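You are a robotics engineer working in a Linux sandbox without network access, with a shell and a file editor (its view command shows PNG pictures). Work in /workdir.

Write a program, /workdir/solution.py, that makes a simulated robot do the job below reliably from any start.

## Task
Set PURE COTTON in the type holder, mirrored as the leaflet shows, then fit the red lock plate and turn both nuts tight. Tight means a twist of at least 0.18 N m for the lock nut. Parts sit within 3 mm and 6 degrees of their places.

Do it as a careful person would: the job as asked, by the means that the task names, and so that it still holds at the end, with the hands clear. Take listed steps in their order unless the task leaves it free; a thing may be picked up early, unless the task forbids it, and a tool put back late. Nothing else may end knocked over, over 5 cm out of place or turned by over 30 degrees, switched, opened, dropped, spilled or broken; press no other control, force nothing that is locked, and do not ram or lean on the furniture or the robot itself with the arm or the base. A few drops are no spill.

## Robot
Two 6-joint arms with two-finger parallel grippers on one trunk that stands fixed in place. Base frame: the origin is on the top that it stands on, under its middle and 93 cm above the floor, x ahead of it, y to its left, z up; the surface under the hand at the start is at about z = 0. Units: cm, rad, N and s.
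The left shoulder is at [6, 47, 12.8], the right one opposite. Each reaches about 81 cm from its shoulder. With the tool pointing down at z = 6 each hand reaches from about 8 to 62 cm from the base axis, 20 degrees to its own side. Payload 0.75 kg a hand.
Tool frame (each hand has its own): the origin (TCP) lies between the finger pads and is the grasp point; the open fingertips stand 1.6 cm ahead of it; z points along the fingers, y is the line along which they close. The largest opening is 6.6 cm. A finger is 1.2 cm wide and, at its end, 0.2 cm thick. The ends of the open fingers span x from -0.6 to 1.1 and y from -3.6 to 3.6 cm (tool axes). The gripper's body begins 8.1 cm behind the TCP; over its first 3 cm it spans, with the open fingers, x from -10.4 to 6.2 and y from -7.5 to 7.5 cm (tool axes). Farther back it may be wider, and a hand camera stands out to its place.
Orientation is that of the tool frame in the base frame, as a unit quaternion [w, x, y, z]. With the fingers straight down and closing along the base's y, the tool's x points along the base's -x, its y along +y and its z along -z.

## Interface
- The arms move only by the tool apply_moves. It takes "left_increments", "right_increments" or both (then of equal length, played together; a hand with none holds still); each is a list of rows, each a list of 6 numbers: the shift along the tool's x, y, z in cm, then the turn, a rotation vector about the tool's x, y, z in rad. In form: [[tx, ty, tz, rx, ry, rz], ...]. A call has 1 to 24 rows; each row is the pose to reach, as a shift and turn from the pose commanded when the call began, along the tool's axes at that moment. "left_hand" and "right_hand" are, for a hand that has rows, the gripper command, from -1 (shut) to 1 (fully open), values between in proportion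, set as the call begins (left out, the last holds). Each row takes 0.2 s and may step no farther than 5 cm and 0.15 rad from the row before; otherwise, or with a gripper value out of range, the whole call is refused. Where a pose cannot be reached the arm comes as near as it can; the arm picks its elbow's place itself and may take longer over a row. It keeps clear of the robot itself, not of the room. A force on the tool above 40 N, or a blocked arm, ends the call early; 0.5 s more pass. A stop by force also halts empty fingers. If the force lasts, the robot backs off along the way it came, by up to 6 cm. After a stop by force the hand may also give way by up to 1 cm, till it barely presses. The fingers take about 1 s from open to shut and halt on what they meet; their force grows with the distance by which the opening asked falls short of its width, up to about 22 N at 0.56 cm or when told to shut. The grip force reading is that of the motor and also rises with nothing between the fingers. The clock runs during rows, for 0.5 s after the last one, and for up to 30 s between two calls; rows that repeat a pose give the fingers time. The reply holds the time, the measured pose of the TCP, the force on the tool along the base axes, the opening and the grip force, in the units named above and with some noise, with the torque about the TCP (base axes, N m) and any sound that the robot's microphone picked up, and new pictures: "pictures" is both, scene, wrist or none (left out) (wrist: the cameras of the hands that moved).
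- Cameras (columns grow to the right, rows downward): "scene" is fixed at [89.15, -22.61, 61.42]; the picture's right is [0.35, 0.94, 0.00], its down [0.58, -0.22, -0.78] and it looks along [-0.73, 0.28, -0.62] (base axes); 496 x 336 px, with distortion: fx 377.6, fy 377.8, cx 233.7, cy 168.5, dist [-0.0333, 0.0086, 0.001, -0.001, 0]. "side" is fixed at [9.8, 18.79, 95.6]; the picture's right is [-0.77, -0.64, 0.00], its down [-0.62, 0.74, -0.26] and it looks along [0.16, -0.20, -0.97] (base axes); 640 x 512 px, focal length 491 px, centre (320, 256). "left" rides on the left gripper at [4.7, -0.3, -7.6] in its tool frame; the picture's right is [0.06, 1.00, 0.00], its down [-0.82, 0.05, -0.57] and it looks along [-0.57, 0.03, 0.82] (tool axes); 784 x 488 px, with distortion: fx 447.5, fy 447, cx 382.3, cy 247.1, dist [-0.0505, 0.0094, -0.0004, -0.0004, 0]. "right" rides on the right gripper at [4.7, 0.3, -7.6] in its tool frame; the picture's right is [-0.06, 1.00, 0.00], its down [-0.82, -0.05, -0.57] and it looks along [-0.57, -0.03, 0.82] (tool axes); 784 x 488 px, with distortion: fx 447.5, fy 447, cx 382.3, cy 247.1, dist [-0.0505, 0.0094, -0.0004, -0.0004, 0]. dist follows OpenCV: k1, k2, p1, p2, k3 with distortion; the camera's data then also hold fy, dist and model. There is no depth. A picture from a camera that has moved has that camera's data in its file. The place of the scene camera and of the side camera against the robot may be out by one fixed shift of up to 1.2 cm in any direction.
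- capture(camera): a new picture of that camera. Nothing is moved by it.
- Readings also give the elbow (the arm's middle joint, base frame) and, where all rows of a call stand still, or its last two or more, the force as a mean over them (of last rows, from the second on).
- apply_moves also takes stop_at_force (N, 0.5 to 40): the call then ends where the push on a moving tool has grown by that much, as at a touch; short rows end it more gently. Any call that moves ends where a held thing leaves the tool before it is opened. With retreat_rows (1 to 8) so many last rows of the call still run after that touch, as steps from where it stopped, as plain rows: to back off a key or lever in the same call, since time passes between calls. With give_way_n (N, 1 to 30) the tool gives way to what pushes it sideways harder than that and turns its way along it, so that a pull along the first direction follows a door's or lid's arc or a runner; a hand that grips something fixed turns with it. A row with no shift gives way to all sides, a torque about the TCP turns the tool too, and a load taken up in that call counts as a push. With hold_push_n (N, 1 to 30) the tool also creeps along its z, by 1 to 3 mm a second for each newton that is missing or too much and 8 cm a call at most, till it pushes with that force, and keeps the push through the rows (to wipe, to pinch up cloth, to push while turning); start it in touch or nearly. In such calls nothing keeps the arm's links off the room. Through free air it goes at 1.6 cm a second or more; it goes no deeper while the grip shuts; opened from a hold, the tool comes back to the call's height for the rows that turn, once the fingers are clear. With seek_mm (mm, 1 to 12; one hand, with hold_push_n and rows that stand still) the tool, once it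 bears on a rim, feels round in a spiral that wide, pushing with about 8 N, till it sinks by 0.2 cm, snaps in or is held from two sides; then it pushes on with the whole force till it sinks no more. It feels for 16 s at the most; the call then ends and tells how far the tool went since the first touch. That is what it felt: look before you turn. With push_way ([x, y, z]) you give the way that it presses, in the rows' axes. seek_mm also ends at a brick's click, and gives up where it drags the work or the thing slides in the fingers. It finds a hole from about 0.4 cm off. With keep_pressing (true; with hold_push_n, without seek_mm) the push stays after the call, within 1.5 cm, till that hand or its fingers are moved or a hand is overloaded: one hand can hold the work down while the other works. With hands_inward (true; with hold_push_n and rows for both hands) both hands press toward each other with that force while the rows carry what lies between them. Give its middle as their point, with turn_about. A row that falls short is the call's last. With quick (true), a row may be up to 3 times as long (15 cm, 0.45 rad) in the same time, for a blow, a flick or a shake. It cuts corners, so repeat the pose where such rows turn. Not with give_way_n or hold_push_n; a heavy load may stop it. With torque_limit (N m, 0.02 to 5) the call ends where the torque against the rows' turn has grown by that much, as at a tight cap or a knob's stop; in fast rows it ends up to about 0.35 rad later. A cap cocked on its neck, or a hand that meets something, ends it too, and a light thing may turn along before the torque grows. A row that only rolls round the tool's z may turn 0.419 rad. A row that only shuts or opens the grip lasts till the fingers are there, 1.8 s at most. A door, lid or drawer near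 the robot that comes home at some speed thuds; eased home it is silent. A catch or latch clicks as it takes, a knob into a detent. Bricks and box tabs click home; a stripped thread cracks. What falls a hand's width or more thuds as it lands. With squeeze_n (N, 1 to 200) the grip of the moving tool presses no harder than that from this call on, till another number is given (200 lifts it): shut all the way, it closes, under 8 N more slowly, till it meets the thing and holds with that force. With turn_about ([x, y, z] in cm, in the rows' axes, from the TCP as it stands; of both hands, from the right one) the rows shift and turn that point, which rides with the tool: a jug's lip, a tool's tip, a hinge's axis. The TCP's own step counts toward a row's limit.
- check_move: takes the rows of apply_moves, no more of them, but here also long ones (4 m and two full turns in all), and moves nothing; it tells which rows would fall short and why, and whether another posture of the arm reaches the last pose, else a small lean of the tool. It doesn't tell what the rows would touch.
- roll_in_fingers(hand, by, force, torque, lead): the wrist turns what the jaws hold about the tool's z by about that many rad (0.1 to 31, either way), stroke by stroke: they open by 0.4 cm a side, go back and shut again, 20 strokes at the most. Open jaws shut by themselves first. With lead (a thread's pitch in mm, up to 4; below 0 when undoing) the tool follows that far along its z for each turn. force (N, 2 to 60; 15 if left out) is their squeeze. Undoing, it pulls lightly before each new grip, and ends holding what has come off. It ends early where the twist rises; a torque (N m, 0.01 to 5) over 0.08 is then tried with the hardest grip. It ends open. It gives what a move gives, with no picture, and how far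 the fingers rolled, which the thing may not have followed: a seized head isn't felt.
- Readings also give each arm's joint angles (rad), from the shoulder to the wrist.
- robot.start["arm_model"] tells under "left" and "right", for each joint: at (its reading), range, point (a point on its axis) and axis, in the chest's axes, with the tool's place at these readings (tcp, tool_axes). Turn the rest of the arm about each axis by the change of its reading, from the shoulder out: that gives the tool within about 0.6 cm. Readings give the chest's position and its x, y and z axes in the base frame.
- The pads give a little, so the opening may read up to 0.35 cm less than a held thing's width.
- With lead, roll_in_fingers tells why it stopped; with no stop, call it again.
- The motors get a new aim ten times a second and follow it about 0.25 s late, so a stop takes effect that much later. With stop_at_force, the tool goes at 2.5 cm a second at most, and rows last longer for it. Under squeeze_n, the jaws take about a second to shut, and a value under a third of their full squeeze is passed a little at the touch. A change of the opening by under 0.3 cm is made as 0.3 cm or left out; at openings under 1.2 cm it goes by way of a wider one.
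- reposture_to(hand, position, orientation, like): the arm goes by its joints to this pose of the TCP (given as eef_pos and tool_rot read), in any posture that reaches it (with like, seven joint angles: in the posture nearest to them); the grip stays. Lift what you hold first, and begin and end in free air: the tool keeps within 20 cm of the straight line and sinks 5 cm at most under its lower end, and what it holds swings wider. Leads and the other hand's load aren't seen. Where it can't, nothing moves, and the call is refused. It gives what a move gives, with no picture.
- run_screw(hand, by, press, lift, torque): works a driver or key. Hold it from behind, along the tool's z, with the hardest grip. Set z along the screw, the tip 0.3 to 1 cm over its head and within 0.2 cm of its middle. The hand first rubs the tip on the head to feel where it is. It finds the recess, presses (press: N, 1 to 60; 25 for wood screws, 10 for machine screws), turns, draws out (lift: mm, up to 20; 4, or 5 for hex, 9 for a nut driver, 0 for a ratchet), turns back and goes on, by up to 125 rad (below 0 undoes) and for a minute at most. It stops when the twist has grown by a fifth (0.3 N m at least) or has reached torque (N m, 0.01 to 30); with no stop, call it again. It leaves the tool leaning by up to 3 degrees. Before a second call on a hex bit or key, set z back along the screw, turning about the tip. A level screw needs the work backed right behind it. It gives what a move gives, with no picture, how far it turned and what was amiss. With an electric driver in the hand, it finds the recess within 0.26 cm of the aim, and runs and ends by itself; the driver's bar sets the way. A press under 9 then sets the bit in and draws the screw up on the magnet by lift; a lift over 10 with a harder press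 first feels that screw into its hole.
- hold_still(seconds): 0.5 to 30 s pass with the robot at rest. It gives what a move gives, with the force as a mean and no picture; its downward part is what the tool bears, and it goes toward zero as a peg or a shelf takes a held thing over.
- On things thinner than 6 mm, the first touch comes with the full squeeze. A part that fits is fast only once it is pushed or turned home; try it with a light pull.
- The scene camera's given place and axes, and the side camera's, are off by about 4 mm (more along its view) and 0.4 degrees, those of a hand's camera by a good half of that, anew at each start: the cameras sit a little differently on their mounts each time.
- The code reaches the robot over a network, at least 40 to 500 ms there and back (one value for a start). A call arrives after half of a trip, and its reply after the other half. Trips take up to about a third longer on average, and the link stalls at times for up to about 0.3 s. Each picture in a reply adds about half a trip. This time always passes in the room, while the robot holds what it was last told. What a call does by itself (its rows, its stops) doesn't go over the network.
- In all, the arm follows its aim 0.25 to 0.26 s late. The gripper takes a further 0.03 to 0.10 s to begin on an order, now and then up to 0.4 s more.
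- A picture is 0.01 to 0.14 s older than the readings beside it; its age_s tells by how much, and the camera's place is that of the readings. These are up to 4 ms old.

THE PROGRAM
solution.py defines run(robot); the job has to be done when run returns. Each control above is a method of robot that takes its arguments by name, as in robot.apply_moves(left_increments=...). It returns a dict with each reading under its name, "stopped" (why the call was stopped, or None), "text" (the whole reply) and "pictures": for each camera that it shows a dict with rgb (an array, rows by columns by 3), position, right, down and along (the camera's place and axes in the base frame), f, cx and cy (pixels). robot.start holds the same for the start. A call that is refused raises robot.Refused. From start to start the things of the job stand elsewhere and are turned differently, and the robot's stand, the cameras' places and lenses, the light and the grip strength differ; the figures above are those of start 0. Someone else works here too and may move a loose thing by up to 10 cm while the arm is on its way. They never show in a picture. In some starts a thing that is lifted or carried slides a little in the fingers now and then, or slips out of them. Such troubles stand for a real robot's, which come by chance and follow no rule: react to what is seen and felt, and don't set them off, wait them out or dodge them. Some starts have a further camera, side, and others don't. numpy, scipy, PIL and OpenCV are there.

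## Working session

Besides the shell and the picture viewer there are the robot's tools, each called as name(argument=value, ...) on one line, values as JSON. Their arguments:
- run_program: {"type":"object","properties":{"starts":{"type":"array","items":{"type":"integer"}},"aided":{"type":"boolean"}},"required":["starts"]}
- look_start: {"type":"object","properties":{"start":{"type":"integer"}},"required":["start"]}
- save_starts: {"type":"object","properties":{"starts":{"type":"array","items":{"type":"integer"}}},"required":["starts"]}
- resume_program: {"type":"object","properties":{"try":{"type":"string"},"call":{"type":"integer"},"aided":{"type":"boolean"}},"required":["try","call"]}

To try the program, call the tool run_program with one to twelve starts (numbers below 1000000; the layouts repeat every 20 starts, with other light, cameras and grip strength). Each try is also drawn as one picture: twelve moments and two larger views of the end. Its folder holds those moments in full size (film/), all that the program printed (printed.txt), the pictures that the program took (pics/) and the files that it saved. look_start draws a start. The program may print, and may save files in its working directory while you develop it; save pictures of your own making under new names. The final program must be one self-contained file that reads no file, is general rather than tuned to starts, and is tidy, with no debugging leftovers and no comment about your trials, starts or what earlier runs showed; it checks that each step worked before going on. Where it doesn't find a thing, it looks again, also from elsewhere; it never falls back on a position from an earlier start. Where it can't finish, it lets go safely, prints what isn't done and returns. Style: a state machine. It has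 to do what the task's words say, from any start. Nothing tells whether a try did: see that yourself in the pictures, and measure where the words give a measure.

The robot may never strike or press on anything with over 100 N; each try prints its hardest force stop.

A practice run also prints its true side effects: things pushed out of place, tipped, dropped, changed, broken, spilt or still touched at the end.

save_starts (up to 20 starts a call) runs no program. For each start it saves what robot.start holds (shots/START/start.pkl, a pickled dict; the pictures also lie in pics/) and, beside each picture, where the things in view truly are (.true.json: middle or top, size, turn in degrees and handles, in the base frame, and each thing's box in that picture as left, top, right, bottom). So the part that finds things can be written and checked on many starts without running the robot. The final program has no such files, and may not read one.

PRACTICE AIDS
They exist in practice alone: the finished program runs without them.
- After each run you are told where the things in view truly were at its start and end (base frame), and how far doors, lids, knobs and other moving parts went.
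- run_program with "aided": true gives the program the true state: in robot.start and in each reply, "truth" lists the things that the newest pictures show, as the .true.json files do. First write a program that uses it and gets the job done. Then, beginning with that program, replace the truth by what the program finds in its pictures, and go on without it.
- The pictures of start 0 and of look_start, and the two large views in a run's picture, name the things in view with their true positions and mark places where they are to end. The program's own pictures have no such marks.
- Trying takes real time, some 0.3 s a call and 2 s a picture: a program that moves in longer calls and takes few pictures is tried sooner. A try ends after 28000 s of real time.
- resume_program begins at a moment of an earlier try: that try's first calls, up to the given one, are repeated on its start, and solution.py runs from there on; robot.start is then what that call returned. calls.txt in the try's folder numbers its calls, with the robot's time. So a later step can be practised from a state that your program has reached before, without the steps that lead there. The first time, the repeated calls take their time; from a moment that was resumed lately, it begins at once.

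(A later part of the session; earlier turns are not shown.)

```bash
cd /workdir; cat src/i_job.py
```

```text
# ---------------------------------------------------------------- the state machine

class Job(Skills):
    """Each state does one step and returns the next state."""
    NUT_OPENING = 4.8
    TIGHT = 0.24  # N m as the wrist reads it: 0.18 on the nut, and the wrist's own friction

    def __init__(self, robot):
        super().__init__(robot)
        self.tries = collections.Counter()
        self.plan = self.doubtful = self.unseen = self.nut = self.stroke = None
        self.survey_views, self.checked = [], False

    def run(self):
        state = self.prepare
        while state:
            try:
                state = state()
            except (Trouble, self.link.robot.Refused) as trouble:
                print(f'{state.__name__}: {trouble}')
                self.bench.holder_known &= not isinstance(trouble, HolderLost)
                state = self.recover if self.may('recover', 30) else None
        self.finish()

    def may(self, what, limit):
        self.tries[what] += 1
        return self.tries[what] <= limit

    # Getting to know the bench

    def prepare(self):
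        """Find the hand cameras' mounts and the mat, and get one arm out of the way."""
        pictures = self.link.robot.start['pictures']
        for arm in self.arms:
            arm.calibrate_mount(pictures[arm.side])
        mat = find_mat([View(picture) for picture in pictures.values()])
        self.bench = Bench(shift(35, 0, 0) if mat is None else mat, self.calibration)
        self.park(self.arms[1])
        return self.find_holder

    def find_holder(self):
        """Look for the holder from above, and tell its two ends apart."""
        if not self.may('find holder', 10):
            return None
        bench, calibration = self.bench, self.calibration
        for n, (x, y) in enumerate([(-4, -1), (3, 0), (-7, -9), (-7, 9), (7, -9), (7, 9)], self.tries['find holder'] - 1):
            target = apply(bench.mat, (x, y, MAT_TOP))
            bearing = self.bearing_of(target) - n % 3 * 0.7
            rough = find_holder(self.look_at(target, 33, bearing, 15 * DEG), bench.mat)
            if rough is not None:
                view = self.look_at(rough[:3, 3], 28, bearing + wrap(yaw_of(rough) + np.pi / 2 * n - bearing, np.pi), 25 * DEG)
                rough = find_holder(view, bench.mat)
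            if rough is not None:
                cover = [self.see_load(view)] if self.arm.load else []
                matches = []
                for turn in (0, np.pi):
                    calibration.put_holder(rough @ pose(rot(Z * turn)), 1.2)
                    matches.append(self.match_holder(view, cover, by_ends=True))
                worse, best = sorted(matches, key=lambda match: match.score)
                calibration.put_holder(best.holder, 3)
                if best.score > worse.score + 0.1 and self.learn(view, best):
                    bench.holder_known = True
                    return self.choose
        return self.find_holder

    def calibrate(self):
        """Learn the working arm's errors from pictures of the holder from several sides."""
        centre, good = self.bench.holder[:3, 3] + Z, 0
        for bearing, slant, distance in ((0, 40, 21), (70, 30, 22), (130, 40, 19), (-60, 45, 19), (-125, 28, 22), (30, 20, 25), (180, 35, 22)):
            view = self.look_at(centre, distance, self.bearing_of(centre) + bearing * DEG, slant * DEG)
            good += self.learn(view, self.match_holder(view, by_ends=True))
            if good == 5:
                break
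        if good < 4:
            raise HolderLost('the holder was not seen often enough')
        self.arm.calibrated = True
        return self.choose

    def begin_survey(self):
        """Mark the ground on which parts are to be looked for, more of it each time."""
        if not self.may('survey', 8):
            return None
        bench = self.bench
        spots = apply(bench.mat, grid(np.arange(-27.5, 19, 2), np.arange(-26, 35, 2), [2.5]))
        near = beyond_mat(bench.mat, spots) < 3.3 + 3 * (self.tries['survey'] - 1)
        self.unseen, self.survey_views = spots[near & (Terrain(bench.mat, []).over(spots, 0.5) > 0)], []
        bench.forget()
        if self.tries['survey'] % 3 == 0:
            bench.foreign = []
        return self.check_holder if bench.set_parts() else self.choose

    def survey(self):
        """Take pictures with the working arm of as much of the unseen ground as it can see well."""
        arm, bench = self.arm, self.bench
        rounds = self.tries['survey']
        targets = apply(bench.mat, grid(np.linspace(-15, 15, 5), np.linspace(-21, 21, 6), [2.5])) + (rounds - 1) % 3
        tools, rays = viewpoints(arm, bench.terrain(), targets, 28 - 3 * ((rounds - 1) % 2))
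        tools = tools[angle_between(rays, -Z) < 28 * DEG]
        shows = arm.would_show(tools, self.unseen)
        last = all(other.surveyed == rounds or other is arm for other in self.arms)
        while True:
            best = (shows.sum(1) / (6 + arm.effort(tools))).argmax()
            if shows[best].sum() < (1 if last else 14):
                break
            self.travel(tools[best], opening=arm.FULL_GAP)
            self.survey_views.append(arm.look())
            self.unseen, shows = self.unseen[~shows[best]], shows[:, ~shows[best]]
        arm.surveyed = rounds
        if not last:
            self.use(next(other for other in self.arms if other is not arm))
            return self.choose
        for view in self.survey_views:
            view.pose = view.camera_model(self.calibration.mean)
        mat = find_mat(self.survey_views)
        bench.mat = bench.mat if mat is None else mat
        for view in self.survey_views:
            bench.observe(view)
        self.unseen, self.survey_views = None, []
        return self.choose

    def inspect(self):
        """Look from several sides at something that does not lie as parts usually do, till it is clear."""
        bench, vague = self.bench, self.doubtful
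        outward, taken, views, middles = bench.outward(vague.centre), [], [], []
        others = bench.set_parts() + [other for other in bench.parts if other.sure]
        bench.parts.remove(vague)
        bench.foreign.append(vague)
        score, part = 0, None
        for turn, slant in ((30, 25), (-100, 45), (150, 45), (-160, 40), (80, 40)):
            bearing = np.arctan2(-outward[1], -outward[0]) + (turn + 40 * self.tries['survey'] - 40) * DEG
            view = self.look_at(vague.centre, 21 if vague.kind is PLATE else 17, bearing, slant * DEG, self.arms, taken)
            seen = min(find_parts(view, bench.mat, others), key=lambda seen: apart(view, vague, seen), default=None)
            taken.append(view)
            if seen is None or apart(view, vague, seen) > 2.6:
                if len(taken) > len(views) + 1:
                    break
                continue
            if seen.sure and not bench.on_holder(seen):
                score, part = 1, seen
                break
            views.append(view)
            middles.append(view.project(seen.centre))
            if len(views) > 1:
                score, part = identify(views, vague.kind, meeting_point(views, middles, np.ones(len(views))))
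                part, clear = part and levelled(part), True
                if part and not part.kind.fitting:
                    part, clear = read_block(part, views, outward)
                if part and clear and score > 0.74 or len(views) > 2 and score < 0.45:
                    break
        if not views:
            bench.foreign.remove(vague)
            for view in taken:
                bench.observe(view)
        elif part and score > (0.6 if beyond_mat(bench.mat, part.centre) < 2 else 0.72):
            bench.foreign.remove(vague)
            place = bench.place_of(part)
            if place:
                place.filled = True
            else:
                bench.add(part)
        return self.choose

    # Deciding

    def choose(self):
        """Decide what has to be done next."""
        bench, places = self.bench, self.bench.open_places()
        if not self.may('step', 200):
            return None
        if not bench.holder_known:
            return self.find_holder
        if self.arm.load:
            return self.choose_for_load
        if not self.arm.calibrated:
            return self.calibrate
        if self.unseen is not None:
            return self.survey
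        if not self.tries['survey']:
            return self.begin_survey
        self.nut = next((place for place in bench.places if place.kind is NUT and place.filled and not place.tight), None)
        if not self.checked and (self.nut or not places or places[0].kind is PLATE):
            return self.check_holder
        if self.nut:
            return self.reach_nut
        return self.choose_part if places else None

    def choose_part(self):
        """Plan for a part that is needed now; failing that, find out more or make room."""
        bench, places = self.bench, self.bench.open_places()
        strays = [part for part in bench.parts if bench.on_holder(part)]
        known = [part for part in strays or bench.parts if part.sure]
        wanted = [part for part in known if strays or any(part.kind is place.kind for place in places)]
        lying = [part for part in known if not part.upright and part.kind not in (PLATE, NUT) and places[0].kind in TYPES.values()]
        self.plan = self.plan_for(wanted) or self.plan_for(lying)
        if self.plan:
            return self.approach
        unsure = [part for part in strays or bench.parts if not part.sure and (strays or (part.kind is PLATE) == (places[0].kind is PLATE))]
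        if unsure and not wanted:
            self.doubtful = min(unsure, key=lambda part: beyond_mat(bench.mat, part.centre))
            return self.inspect
        for part in wanted + lying:
            for other in sorted(bench.parts, key=lambda other: norm(other.centre - part.centre))[1:]:
                if norm(other.centre - part.centre) < 4 + other.kind.size.max():
                    self.doubtful, self.plan = other, self.plan_for([other] * other.sure, [])
                    if self.plan or not other.sure:
                        return self.approach if other.sure else self.inspect
        return self.begin_survey

    def plan_for(self, parts, places=None, arms=None):
        """The best plan that takes one of these parts to an open place, or else brings it nearer to that."""
        bench = self.bench
        places = bench.open_places() if places is None else places
        grips = [[grip._replace(cost=grip.cost + 4 * (grip.arm is not self.arm)) for grip in grips_of(bench, arms or self.arms, part)]
                 for part in parts]
        plans = [plan_fit(bench, some, place) for part, some in zip(parts, grips) for place in places if place.kind is part.kind]
        if not any(plans):
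            plans = [plan_put(bench, self.arms, some) for some in grips]
        return min(filter(None, plans), key=lambda plan: plan.cost, default=None)

    def choose_for_load(self):
        """After a hitch, try the same place once more, and else put the part down."""
        bench, plan = self.bench, self.plan
        grips = [plan.grip._replace(hold=self.arm.load.pose)]
        again = plan.place in bench.open_places() and self.may((plan.place, self.tries['pick']), 2)
        self.plan = (again and plan_fit(bench, grips, plan.place)) or plan_put(bench, self.arms, grips, anyhow=True)
        if not self.plan:
            self.plan = plan
            return None
        return self.set_part if self.plan.place else self.put_aside

    # Moving a part

    def approach(self):
        """Hover over the part, look at it from close by and plan again with what is seen."""
        bench, grip = self.bench, self.plan.grip
        self.use(grip.arm)
        hover = grip.part.pose @ grip.tool @ APPROACH
        self.travel(hover, self.arm.FULL_GAP)
        view = self.arm.look()
        bench.observe(view)
        part = bench.confirm(view, grip.part)
        plan = part and self.plan_for([part], [self.plan.place] if self.plan.place else [], [self.arm])
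        if not plan:
            return self.choose
        self.plan = plan
        change = pose_to_twist(inv(hover) @ part.pose @ plan.grip.tool @ APPROACH)
        return self.pick if norm(change[:3]) < 1.6 and norm(change[3:]) < 25 * DEG or not self.may(('approach', self.tries['step']), 2) else self.approach

    def pick(self):
        """Go down round the part, take hold, check the opening and lift."""
        arm, grip = self.arm, self.plan.grip
        part, tool = grip.part, grip.part.pose @ grip.tool
        self.tries['pick'] += 1
        if norm(rotvec(arm.tool[:3, :3].T @ tool[:3, :3])) > 25 * DEG:
            self.travel(tool @ APPROACH)
        arm.nudge(tool @ shift(0, 0, -2.8), 1., opening=grip.opening)
        self.steer(tool @ shift(0, 0, -2.1), (0.15, 0.15, 0.5), 2)
        there = (abs(self.steer(tool, (0.15, 0.15, 0.25), 5)) < (0.4, 0.4, 0.55)).all()
        if there:
            arm.grip(0, rows=4)
        if not there or abs(arm.gap + 0.08 - np.ptp(part.kind.hull @ grip.hold[1, :3])) > (0.33 if part.upright else 0.55):
            self.bench.doubt(part)
            raise Trouble(f'the {part.kind.name} was not gripped')
        self.bench.parts.remove(part)
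        arm.load = Part(part.kind, grip.hold.copy())
        arm.lift(Z * 4)
        return self.set_part if self.plan.place else self.put_aside

    def put_aside(self):
        """Put the part down on the mat, and see how it has come to rest."""
        arm, bench, plan = self.arm, self.bench, self.plan
        tool = plan.spot @ inv(plan.grip.hold)
        self.travel(shift(0, 0, 3.5) @ tool)
        self.see_load(arm.look())
        tool[2, 3] += MAT_TOP + 0.03 - apply(tool, arm.load.hull)[:, 2].min()
        self.steer(shift(0, 0, 0.8) @ tool, 0.4, 2)
        self.steer(tool, (0.4, 0.4, 0.15), 3)
        part = levelled(arm.carried, 40 * DEG)
        part.pose[2, 3] += MAT_TOP - part.hull[:, 2].min()
        self.let_go(min(plan.grip.opening + 0.6, arm.FULL_GAP), tool[:3, :3] @ APPROACH[:3, 3])
        bench.add(part)
        if not part.upright:
            bench.doubt(part)
        bench.observe(arm.look())
        return self.choose

    def set_part(self):
        """Bring the part over its place, and lower it between the rails or onto the studs.

        Further tries aim a little to either side, the way in which the camera tells least about the part.
        """
        arm, place, spot = self.arm, self.plan.place, self.plan.spot
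        holder = self.bench.holder
        aside = 0.5 * (place.kind not in (PLATE, NUT))
        across = unit((spot @ inv(arm.load.pose))[:3, 0] * (1, 1, 0))
        aim = shift(*across * (0, 0.18, -0.18)[self.tries[place, self.tries['pick']]] * (not aside))

        def goal(x, z):
            tool = holder @ shift(x, 0, z) @ aim @ spot @ inv(arm.load.pose)
            if not arm.can_reach(tool, 0.1):
                raise Trouble(f'the place of the {place.kind.name} is out of reach')
            return tool

        def offset():
            return (inv(holder) @ arm.carried.pose)[:3, 3] - spot[:3, 3]

        self.travel(goal(aside, place.entry + 3))
        holder = self.sight()
        self.steer(goal(aside, place.entry + 1.1), (0.2, 0.2, 0.4), 2)
        holder = self.sight()
        fine = 0.2 if aside else 0.07, 0.06, 0.25
        self.steer(goal(aside, place.entry + 0.3), fine, 5)
        for _ in range(4):
            arm.nudge(goal(aside, max(place.entry - 0.5, offset()[2] - 0.9)), 0.4)
            if offset()[2] < place.entry - 0.25:
                break
            self.steer(goal(aside, offset()[2]), fine, 2)
        else:
            raise Trouble(f'the {place.kind.name} does not go in')
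        if aside:
            self.steer(goal(-0.05, 0.3), (0.09, 0.2, 0.3), 3)
        self.steer(goal(-0.05 * bool(aside), place.depth), (0.12, 0.2, 0.2), 2)
        holder = self.sight()
        if offset()[2] > place.entry - 0.22:
            raise Trouble(f'the {place.kind.name} has not gone in')
        return self.release

    def release(self):
        """Let the part go in its place, and see that it sits there."""
        place = self.plan.place
        self.let_go(self.arm.gap + (0.5 if place.kind is PLATE else 1.6), Z * 4.5)
        place.filled, place.spot, self.checked = True, self.plan.spot, place.kind is NUT
        self.arm.grip(self.arm.FULL_GAP)
        view = self.arm.look()
        self.verify(view, self.see_holder(view), place)
        return self.choose

    def verify(self, view, holder, place):
        """See that a part sits in its place. If two pictures deny it, it and those after it are loose again."""
        for again in (False, True):
            if again:
                point = apply(holder @ place.spot, place.kind.middle)
                view = self.look_at(point, 16, yaw_of(holder) - np.sign(place.spot[1, 3]) * np.pi / 2, 35 * DEG, earlier=[view])
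                holder = self.see_holder(view)
            body, off = self.see_place(view, holder, place)
            if body.score > 0.45 and (abs(off) < place.tolerance).all():
                return
        print(f'the {place.kind.name} does not sit in its place')
        self.bench.unfill(place, Part(place.kind, body.pose, body.score > 0.6))

    def check_holder(self):
        """Look over everything that has been set, before the plate goes on and at the end."""
        bench = self.bench
        views = []
        for x in (-3, 3):
            point = apply(bench.holder, (x, 0, 3))
            views.append(self.look_at(point, 21, self.bearing_of(point), 10 * DEG))
            holder = self.see_holder(views[-1])
            for place in bench.places:
                if place.filled and (place.spot[0, 3] < 0) == (x < 0) and views[-1].sees(views[-1].project(apply(holder @ place.spot, place.kind.hull))).mean() > 0.8:
                    self.verify(views[-1], holder, place)
        self.checked = True
        return self.choose

    # Turning a nut

    def reach_nut(self):
        """Bring the open fingers down beside the nut, with the wrist wound back."""
        foot = (self.bench.holder @ self.nut.spot)[:3, 3] + Z * 0.5
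        cost, tools, arm = min(((*self.over_nut(arm, foot), arm) for arm in self.arms), key=lambda o: o[0] + 0.01 * (o[2] is not self.arm))
        if tools is None:
            raise Trouble('the nut is out of reach')
        self.use(arm)
        self.stroke = arm.hand_of * arm.joints_for(tools[[0, -1]])[:, 5]
        self.travel(tools[0] @ shift(0, 0, -3.5), self.NUT_OPENING)
        self.centre_on_nut(1.9, 0.3)
        return self.run_nut_down

    def centre_on_nut(self, height, within):
        """Bring the tips of the open fingers round the nut, so high over the plate."""
        view = self.arm.look()
        seat = self.see_holder(view) @ self.nut.spot
        body = max((fitted(view, NUT, seat @ shift(0, 0, z), (0.3, 0.3, 0.15, 0.02, 0.02, 0), (9, 5, 3, 2)) for z in (0, 0.3, 0.6)),
                   key=lambda body: body.score)
        if body.score < 0.45 or norm((body.pose - seat)[:2, 3]) > 0.6:
            self.checked = False
            raise Trouble('the nut is not on its stud')
        target = pose(self.arm.tool[:3, :3], (*body.pose[:2, 3], seat[2, 3] + height)) @ shift(0, 0, -TIP[2])
        if (abs(self.steer(target, (within, within, 0.22), 5)) > within + 0.3).any():
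            raise Trouble('the fingers do not come round the nut')

    def grip_nut(self, roll):
        """Wind the open hand to a roll, centre it on the nut and shut."""
        arm = self.arm
        arm.roll(roll - arm.rolled, 0.4)
        self.centre_on_nut(0.6, 0.1)
        arm.grip(0, rows=4)
        if not 2.05 < arm.gap < 2.65:
            raise Trouble('the nut was not gripped')

    def run_nut_down(self):
        """One long stroke, which ends early where the nut meets the plate."""
        arm = self.arm
        if not self.may(('stroke', self.nut), 30):
            return None
        self.grip_nut(self.stroke[0])
        stopped = arm.roll(self.stroke[1] - self.stroke[0], 0.27, torque_limit=0.08)
        seated = stopped or arm.twist > self.TIGHT
        arm.grip(self.NUT_OPENING)
        return self.tighten_nut if seated else self.run_nut_down

    def tighten_nut(self):
        """Short strokes till the nut withstands the twist. How well the pads hold changes from grip to grip."""
        arm, twists = self.arm, []
        roll = np.clip(arm.rolled - 0.4, self.stroke[0], self.stroke[1] - 0.9)
        while len(twists) < 6 and max(twists, default=0) < self.TIGHT + 0.06:
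            self.grip_nut(roll + 0.15 * (len(twists) % 3))
            arm.roll(0.41, 0.41)
            twists.append(arm.twist)
            arm.grip(self.NUT_OPENING)
            if len(twists) > 1 and max(twists) < 0.13:
                return self.run_nut_down
        self.nut.tight, self.checked = max(twists) > self.TIGHT, False
        if not self.nut.tight and self.may(('tighten', self.nut), 3):
            return self.tighten_nut
        arm.lift(Z * 5)
        return self.choose if self.nut.tight else None

    # Hitches and the end

    def recover(self):
        """Get the hand free. A part that has left the fingers is looked for again."""
        arm = self.arm
        lost = arm.load
        arm.load = None
        arm.grip(None)
        if lost and arm.gap > 1.2:
            arm.load = lost
        else:
            arm.grip(min(max(arm.gap, 2.2) + 1.5, arm.FULL_GAP))
        if self.bench.terrain().headroom(arm.tool, arm.gap, arm.load) < 3:
            arm.lift(Z * 4.5)
        return self.begin_survey if lost and not arm.load else self.choose

    def finish(self):
        """Put down what is still held, take the hands away and tell what is not done."""
        for step in (self.put_down, lambda: self.park(self.arm)):
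            try:
                step()
            except (Trouble, self.link.robot.Refused) as trouble:
                print(f'finish: {trouble}')
        undone = [f'the {p.kind.name} is not ' + ('tight' if p.filled else 'in its place')
                  for p in self.bench.places if not p.filled or p.kind is NUT and not p.tight]
        print('Not done: ' + '; '.join(undone) + '.' if undone else 'The type is set, the plate is fitted and both nuts are tight.')

    def put_down(self):
        arm = self.arm
        if arm.load:
            self.plan = plan_put(self.bench, self.arms, [self.plan.grip], anyhow=True)
            if self.plan:
                self.put_aside()
        elif self.bench.terrain().headroom(arm.tool, arm.gap) < 2:
            self.let_go(max(arm.gap, self.NUT_OPENING), Z * 5)


def run(robot):
    Job(robot).run()
```

```bash
cd /workdir; cat src/f_bench.py src/g_plan.py
```

```text
# ---------------------------------------------------------------- what lies where

class Place:
    """Where a part belongs, in the holder's frame, and the places that have to be filled before it.

    The part begins to be guided `entry` above its `spot` and is let go `depth` above it. `play` is how it
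    may sit there, `tolerance` how far off it may be seen to be (shift and turn).
    """

    def __init__(self, kind, spot, after, entry, depth, play, tolerance):
        self.kind, self.spot, self.after, self.entry, self.depth = kind, spot, list(after), entry, depth
        self.play, self.tolerance = np.array(play), np.array(tolerance)
        self.filled = self.tight = False


def offset_from(holder, spot, T):
    """The shift and turn of a pose from a spot on the holder, in the holder's axes."""
    seen = inv(holder) @ T
    return np.r_[seen[:3, 3] - spot[:3, 3], rotvec(seen[:3, :3] @ spot[:3, :3].T)]


def list_places():
    types = []
    for names, side in ROWS:
        x, row = WALL_X, []
        for kind in map(TYPES.get, names):
            row.append(Place(kind, shift(x + kind.size[0] / 2, side * ROW_Y, FLOOR), row, RAIL - FLOOR, 0.05,
                             (0.06, 0.04, 0.02, 0.003, 0.003, 0.025), (0.3, 0.2, 0.3, 0.1, 0.1, 0.1)))
            x += kind.size[0]
        types += row
    plate = Place(PLATE, shift(STUD_X - PLATE_HOLE_X, 0, FLOOR), types, STUD_TOP - FLOOR, 1.2,
                  (0.04, 0.04, 0.02, 0.003, 0.003, 0.01), (0.3, 0.3, 0.25, 0.06, 0.08, 0.08))
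    top = FLOOR + PLATE.size[2]
    nuts = [Place(NUT, shift(STUD_X, side * STUD_Y, top), [plate], STUD_TOP - top, 0.7,
                  (0.04, 0.04, 0.3, 0.01, 0.01, 0), (0.3, 0.3, 1., 0.15, 0.15, 7)) for side in (1, -1)]
    return types + [plate] + nuts


class Terrain:
    """Heights of everything on the table, for keeping the hand clear of it."""
    CELL, LOW, COUNT = 0.25, np.array([-20., -70.]), np.array([440, 560])

    def __init__(self, mat, solids):
        spots = np.stack(np.meshgrid(*(low + self.CELL * np.arange(count) for low, count in zip(self.LOW, self.COUNT)), [0.]), -1)[:, :, 0]
        x, y, _ = np.moveaxis(apply(inv(mat), spots), -1, 0)
        far, left, right = x - MAT_SIZE[0] / 2, y - MAT_SIZE[1] / 2, -y - MAT_SIZE[1] / 2
        self.height = np.float32(np.maximum.reduce([
            MAT_TOP * (beyond_mat(mat, spots) < 0),
            np.clip(2 * (far - 3.6), 0, 40),                    # the leaflet
            10.5 * (left > 2.2) * (far > -11),                  # the stack of paper
            3.6 * (right > 4.8), 6.6 * (right > 6.4),           # the tools beside the mat
            6 * (norm(spots) < 5), 99 * (norm(spots) < 2.5)]))  # the robot's trunk
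        for points in solids:
            mask = np.zeros(self.height.shape, np.uint8)
            cv2.fillConvexPoly(mask, cv2.convexHull(np.int32(np.round((points[:, :2] - self.LOW) / self.CELL * 16))), 1, cv2.LINE_8, 4)
            np.maximum(self.height, mask * np.float32(points[:, 2].max()), out=self.height)
        self._widened = {}

    def over(self, points, margin):
        """How high points are over the highest thing within a margin of them."""
        if margin not in self._widened:
            size = 2 * int(margin / self.CELL) + 1
            self._widened[margin] = cv2.dilate(self.height, cv2.getStructuringElement(cv2.MORPH_ELLIPSE, (size, size)))
        at = np.clip(np.round((points[..., :2] - self.LOW) / self.CELL), 0, self.COUNT - 1).astype(int)
        return points[..., 2] - self._widened[margin][at[..., 1], at[..., 0]]

    def hand_fits(self, tools, gaps, fingers=FINGER_POINTS):
        """Whether the hand has room at these poses, to work between things."""
        fingers = np.vstack([points for gap in gaps for points in on_fingers(fingers, gap)])
        return (self.over(carry(tools, BODY_POINTS), 1).min(-1) > 0.8) & (self.over(carry(tools, fingers), 0.25).min(-1) > 0.1)

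    def headroom(self, tools, gap, load=None):
        """How high the hand and its load pass over things."""
        points = np.vstack([BODY_POINTS, *on_fingers(FINGER_POINTS, gap)] + ([load.hull] if load else []))
        return self.over(carry(tools, points), 1.5).min(-1)


class Bench:
    """The mat, the holder with its places, and the loose parts."""

    def __init__(self, mat, calibration):
        self.mat, self.calibration = mat, calibration
        self.places, self.parts, self.foreign = list_places(), [], []
        self.holder_known = False

    @property
    def holder(self):
        return self.calibration.holder()

    def set_parts(self, holder=None):
        holder = self.holder if holder is None else holder
        return [Part(place.kind, holder @ place.spot) for place in self.places if place.filled]

    def open_places(self):
        return [place for place in self.places if not place.filled and all(other.filled for other in place.after)]

    def unfill(self, place, part):
        """Count a place's part, and those that come after it, as loose parts that lie on the holder."""
        for other in self.places:
            if other.filled and place in other.after and other.kind is not NUT:
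                other.filled = False
                self.add(Part(other.kind, self.holder @ other.spot))
        place.filled = False
        self.add(part)

    def place_of(self, part):
        """The open place in which a part sits already, if there is one."""
        for place in self.open_places():
            for turn in place.kind.turns * (place.kind is part.kind):
                if (abs(offset_from(self.holder, place.spot @ turn, part.pose)) < place.tolerance).all():
                    return place

    def on_holder(self, part):
        return box_distance(apply(inv(self.holder), part.centre)[:2], -HOLDER_SIZE / 2, HOLDER_SIZE / 2) < 0.6

    def outward(self, point):
        """The direction in which a point lies from the mat, or from its middle if it is well on it."""
        own = apply(inv(self.mat), point)[:2]
        beyond = own - np.clip(own, 2 - MAT_SIZE / 2, MAT_SIZE / 2 - 2)
        return self.mat[:3, :2] @ unit(beyond if beyond.any() else own)

    def add(self, part):
        """Take in a part in the stead of whatever was thought to lie there; any good picture overrules it."""
        part.distance = np.inf
        self.parts = [other for other in self.parts if norm(other.centre - part.centre) > 1.3] + [part]

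    def doubt(self, part):
        part.kind, part.sure = PLATE if part.kind is PLATE else BLOCK, False

    def forget(self):
        """Let new pictures overrule all that is known of the loose parts."""
        self.parts = [part for part in self.parts if part.sure]
        for part in self.parts:
            part.distance = np.inf

    def terrain(self, without=None):
        solids = [part.hull for part in self.parts + self.foreign + self.set_parts() if part is not without]
        if self.holder_known:
            studs = [((STUD_X - 0.4, y - 0.4, 0), (STUD_X + 0.4, y + 0.4, STUD_TOP)) for y in (STUD_Y, -STUD_Y)]
            solids += [apply(self.holder, corners(*box)) for box in HOLDER.boxes + studs]
        return Terrain(self.mat, solids)

    def observe(self, view):
        """Bring the list of loose parts up to date with a picture."""
        known = self.set_parts()
        seen = find_parts(view, self.mat, known)
        free = uncovered(view, known) & view.clear
        for part in seen:
            if self.on_holder(part):
                self.doubt(part)

        def same(old, new):
            return apart(view, old, new) < 1.7

        seen = [new for new in seen if new.sure or not any(same(old, new) for old in self.foreign)]
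        for old in list(self.parts):
            matches = [new for new in seen if same(old, new)]
            if any(new.sure > old.sure or (new.sure == old.sure and new.distance < old.distance + 2) for new in matches):
                self.parts.remove(old)
            elif matches:
                seen = [new for new in seen if new not in matches]
            elif view.sees(view.project(old.hull)).all():
                shadow = view.shadow(old.hull)
                if free[shadow].all() and (view.brass | view.red)[shadow].mean() < 0.1:
                    self.parts.remove(old)
        self.parts += seen

    def confirm(self, view, expected):
        """The part that was expected, with its pose as a close picture has it; None if it isn't there."""
        part = min(self.parts, key=lambda part: norm(part.centre - expected.centre), default=None)
        if part is None or part.kind is not expected.kind or not part.sure or norm(part.centre - expected.centre) > 2:
            return None
        up = abs(part.pose[2, :3])
        spread = np.r_[0.4 - 0.2 * up, 0.01 + 0.1 * up * (part.kind is not NUT) + 0.05 * (up.max() < 0.99)]
        cover = [Body(HOLDER, self.holder)] + [Body(other.kind.shape, other.pose) for other in self.parts + self.set_parts() if other is not part]
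        body = searched(view, part, spread, 24, cover)
        if body.score < 0.45:
            self.doubt(part)
            return None
        part.pose = body.pose
        return part


# ---------------------------------------------------------------- choosing grips and viewpoints

DOWN = np.diag([-1., 1, -1])
ATTITUDES = np.array([rot(Z * yaw) @ DOWN @ rot(Y * pitch) @ rot(X * lean)
                      for yaw, pitch, lean in grid(range(0, 360, 15), range(-24, 49, 12), range(-30, 31, 15)) * DEG])
APPROACH = shift(0, 0, -5)

# `tool` is the hand's pose in the part's frame before it shuts, `hold` the part's in the hand's afterward.
Grip = collections.namedtuple('Grip', 'arm part tool hold opening fitting cost')
# `spot` is where the part is let go: in the holder's frame if it goes to a `place`, else in the base frame.
Plan = collections.namedtuple('Plan', 'grip place spot cost')


def viewpoints(arm, terrain, targets, distance):
    """Tool poses in which the camera has one of the targets in free sight, and its lines of sight."""
    mount = arm.mount()
    ray = mount[:3, :3] @ unit(np.array([0, -0.37 if arm.load else -0.14, 1]))
    tools = pose(ATTITUDES, np.reshape(targets, (-1, 1, 3)) - ATTITUDES @ (mount[:3, 3] + ray * distance)).reshape(-1, 4, 4)
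    tools = tools[arm.can_reach(tools)]
    sight = carry(tools, mount[:3, 3] + np.outer(np.linspace(0, distance - 5, 8), ray))
    tools = tools[(terrain.headroom(tools, arm.FULL_GAP, arm.load) > 2.5) & (terrain.over(sight, 0).min(-1) > 0)]
    return tools, tools[:, :3, :3] @ ray


def grips_of(bench, arms, part):
    """All ways to take hold of a part that are in reach and leave the hand room."""
    terrain, kind, grips = bench.terrain(without=part), part.kind, []
    depth = kind.depth if part.upright else max(kind.depth, 0.3 * (kind is not PLATE))
    for (k, axis), sign in itertools.product(enumerate(kind.closings), (1, -1)):
        y = part.pose[:3, :3] @ axis * sign
        if abs(y[2]) > 0.5:
            continue
        down, width = unit(y * y[2] - Z), np.ptp(kind.hull @ axis)
        pitch, skew = (grid(range(-40, 41, 10), [0] if kind in (NUT, PLATE) else [0, -20, 20]) * DEG).T
        z = Rotation.from_rotvec(np.outer(pitch, y)).apply(down)
        tips = part.centre + np.outer(depth - 0.53 * abs(np.sin(pitch)), down)
        square = pose(np.stack([np.cross(y, z), y + 0 * z, z], -1), tips) @ shift(*-TIP)
        tools = pose(Rotation.from_rotvec(np.outer(skew, down)).as_matrix() @ square[:, :3, :3], tips) @ shift(*-TIP)
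        costs = 3 * abs(pitch) + 4 * pitch ** 2 + 15 * abs(skew)
        fitting = (part.upright and k < kind.fitting) & (skew == 0) & (abs(pitch) < (25 if kind is NUT else 45) * DEG)
        for arm in arms:
            left = arm.can_reach(tools) & arm.can_reach(tools @ APPROACH, 0.3)
            for room, dearer in ((2., 0), (1.1, 3)):
                opening = min(width + room, arm.FULL_GAP)
                fits = left & terrain.hand_fits(tools, (width + 0.5, opening)) & terrain.hand_fits(tools @ shift(0, 0, -2), [opening])
                grips += [Grip(arm, part, inv(part.pose) @ tools[n], inv(square[n]) @ part.pose, opening,
                               fitting[n], costs[n] + dearer + 0.5 * arm.effort(tools[n])) for n in np.flatnonzero(fits)]
                left &= ~fits & (skew == 0)
    return grips


def plan_fit(bench, grips, place):
    """The cheapest of these grips with which the part goes straight to its place."""
    plans = []
    for arm in {grip.arm for grip in grips if grip.fitting}:
        options = [(grip, place.spot @ turn) for grip in grips if grip.fitting and grip.arm is arm for turn in place.kind.turns]
        tools = bench.holder @ np.array([spot for _, spot in options]) @ inv(np.array([grip.hold for grip, _ in options]))
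        good = arm.can_reach(tools, 1.5) & arm.can_reach(shift(0, 0, 6) @ tools, 0.2)
        good &= bench.terrain().hand_fits(tools, [3], FINGER_POINTS[FINGER_POINTS[:, 2] < -1])
        costs = np.array([grip.cost for grip, _ in options]) + 0.3 * arm.effort(tools) + 3 * (~arm.can_reach(tools, 3))
        plans += [Plan(options[n][0], place, options[n][1], costs[n]) for n in np.flatnonzero(good)]
    return min(plans, key=lambda plan: plan.cost, default=None)


def ways_to_rest(part):
    """Attitudes for putting a part down: (as it is let go, as it comes to rest, cost).

    A part that is let go within 20 degrees of standing on a side falls onto that side.
    """
    R = part.pose[:3, :3]
    sides = [side for side in np.vstack([np.eye(3), -np.eye(3)]) if side[2] == 0]
    if part.kind is NUT:
        sides = [unit(R[2] * (1, 1, 0))]
    ups = [(Z, 0)] if R[2, 2] > -0.5 else []
    if R[2, 2] < 0.5:
        ups += [(side, 20) for side in sides if (R @ side)[2] > 0.5 or R[2, 2] <= -0.5]
    for up, cost in ups:
        turn = rotvec(turn_between(R @ up, Z))
        for short in (0, 10 * DEG, 20 * DEG):
            if not short or short < norm(turn) - 20 * DEG:
                yield rot(turn - short * unit(turn)) @ R, rot(turn) @ R, cost + 8 * short


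def can_go_on(bench, arms, part):
    """Whether a part that lay so could be set, or if it lies on its side, be stood up."""
    grips = grips_of(bench, arms, part)
    if part.upright:
        return all(plan_fit(bench, grips, place) for place in [p for p in bench.places if p.kind is part.kind and not p.filled][:1])
    return tilt_of(part.pose) < 0.2 or any(grip.tool[2, 2] < -0.55 for grip in grips)


def plan_put(bench, arms, grips, anyhow=False):
    """A grip and a free spot on the mat where the part lies better for what comes next, or just `anyhow`."""
    if not grips:
        return None
    part = grips[0].part
    terrain, kind = bench.terrain(without=part), part.kind
    radius = norm(kind.size[:2]) / 2
    spots = apply(bench.mat, grid(np.arange(-16, 16.1, 1.5), np.arange(-22.5, 23, 1.5), [MAT_TOP]))
    spots = spots[(terrain.over(spots, radius + 1.6) > -0.1) & (beyond_mat(bench.mat, spots) < -radius - 0.8)]
    nearness = 0.15 * norm(spots[:, :2] - (27, 0)) + 0.05 * norm(spots - part.centre)
    spots, nearness = spots[np.argsort(nearness)[:70]], np.sort(nearness)[:70]
    yaws = turns(2, np.arange(0, 360, 20) * DEG)
    options = [(grip.cost + cost, grip, let_go, rest) for grip in grips for let_go, rest, cost in ways_to_rest(part)
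               if (let_go @ grip.hold[:3, :3].T)[2, 2] < -np.cos(46 * DEG)]
    checks = 0
    for cost, grip, let_go, rest in sorted(options, key=lambda option: option[0])[:60]:
        def lying(R):
            lowest = ((kind.hull - kind.middle) @ R.T)[:, 2].min()
            return (pose(yaws @ R, spots[:, None] - Z * lowest) @ shift(*-kind.middle)).reshape(-1, 4, 4)

        tools = lying(let_go) @ inv(grip.hold)
        good = grip.arm.can_reach(tools, 2) & grip.arm.can_reach(shift(0, 0, 6) @ tools)
        good[good] = terrain.hand_fits(tools[good], (2.5, grip.opening))
        costs = np.repeat(nearness, len(yaws)) + 0.3 * grip.arm.effort(tools) + np.where(good, 0, np.inf)
        for _ in range(6):
            n = costs.argmin()
            if np.isinf(costs[n]) or checks > 60:
                break
            checks += 1
            there, part.pose = part.pose, lying(rest)[n]
            better = can_go_on(bench, arms, part) or anyhow and checks > 12
            part.pose = there
            if better:
                return Plan(grip, None, lying(let_go)[n], cost + costs[n])
            costs[n % len(yaws)::len(yaws)] += 5
            costs[n - n % len(yaws):][:len(yaws)] += 1
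```

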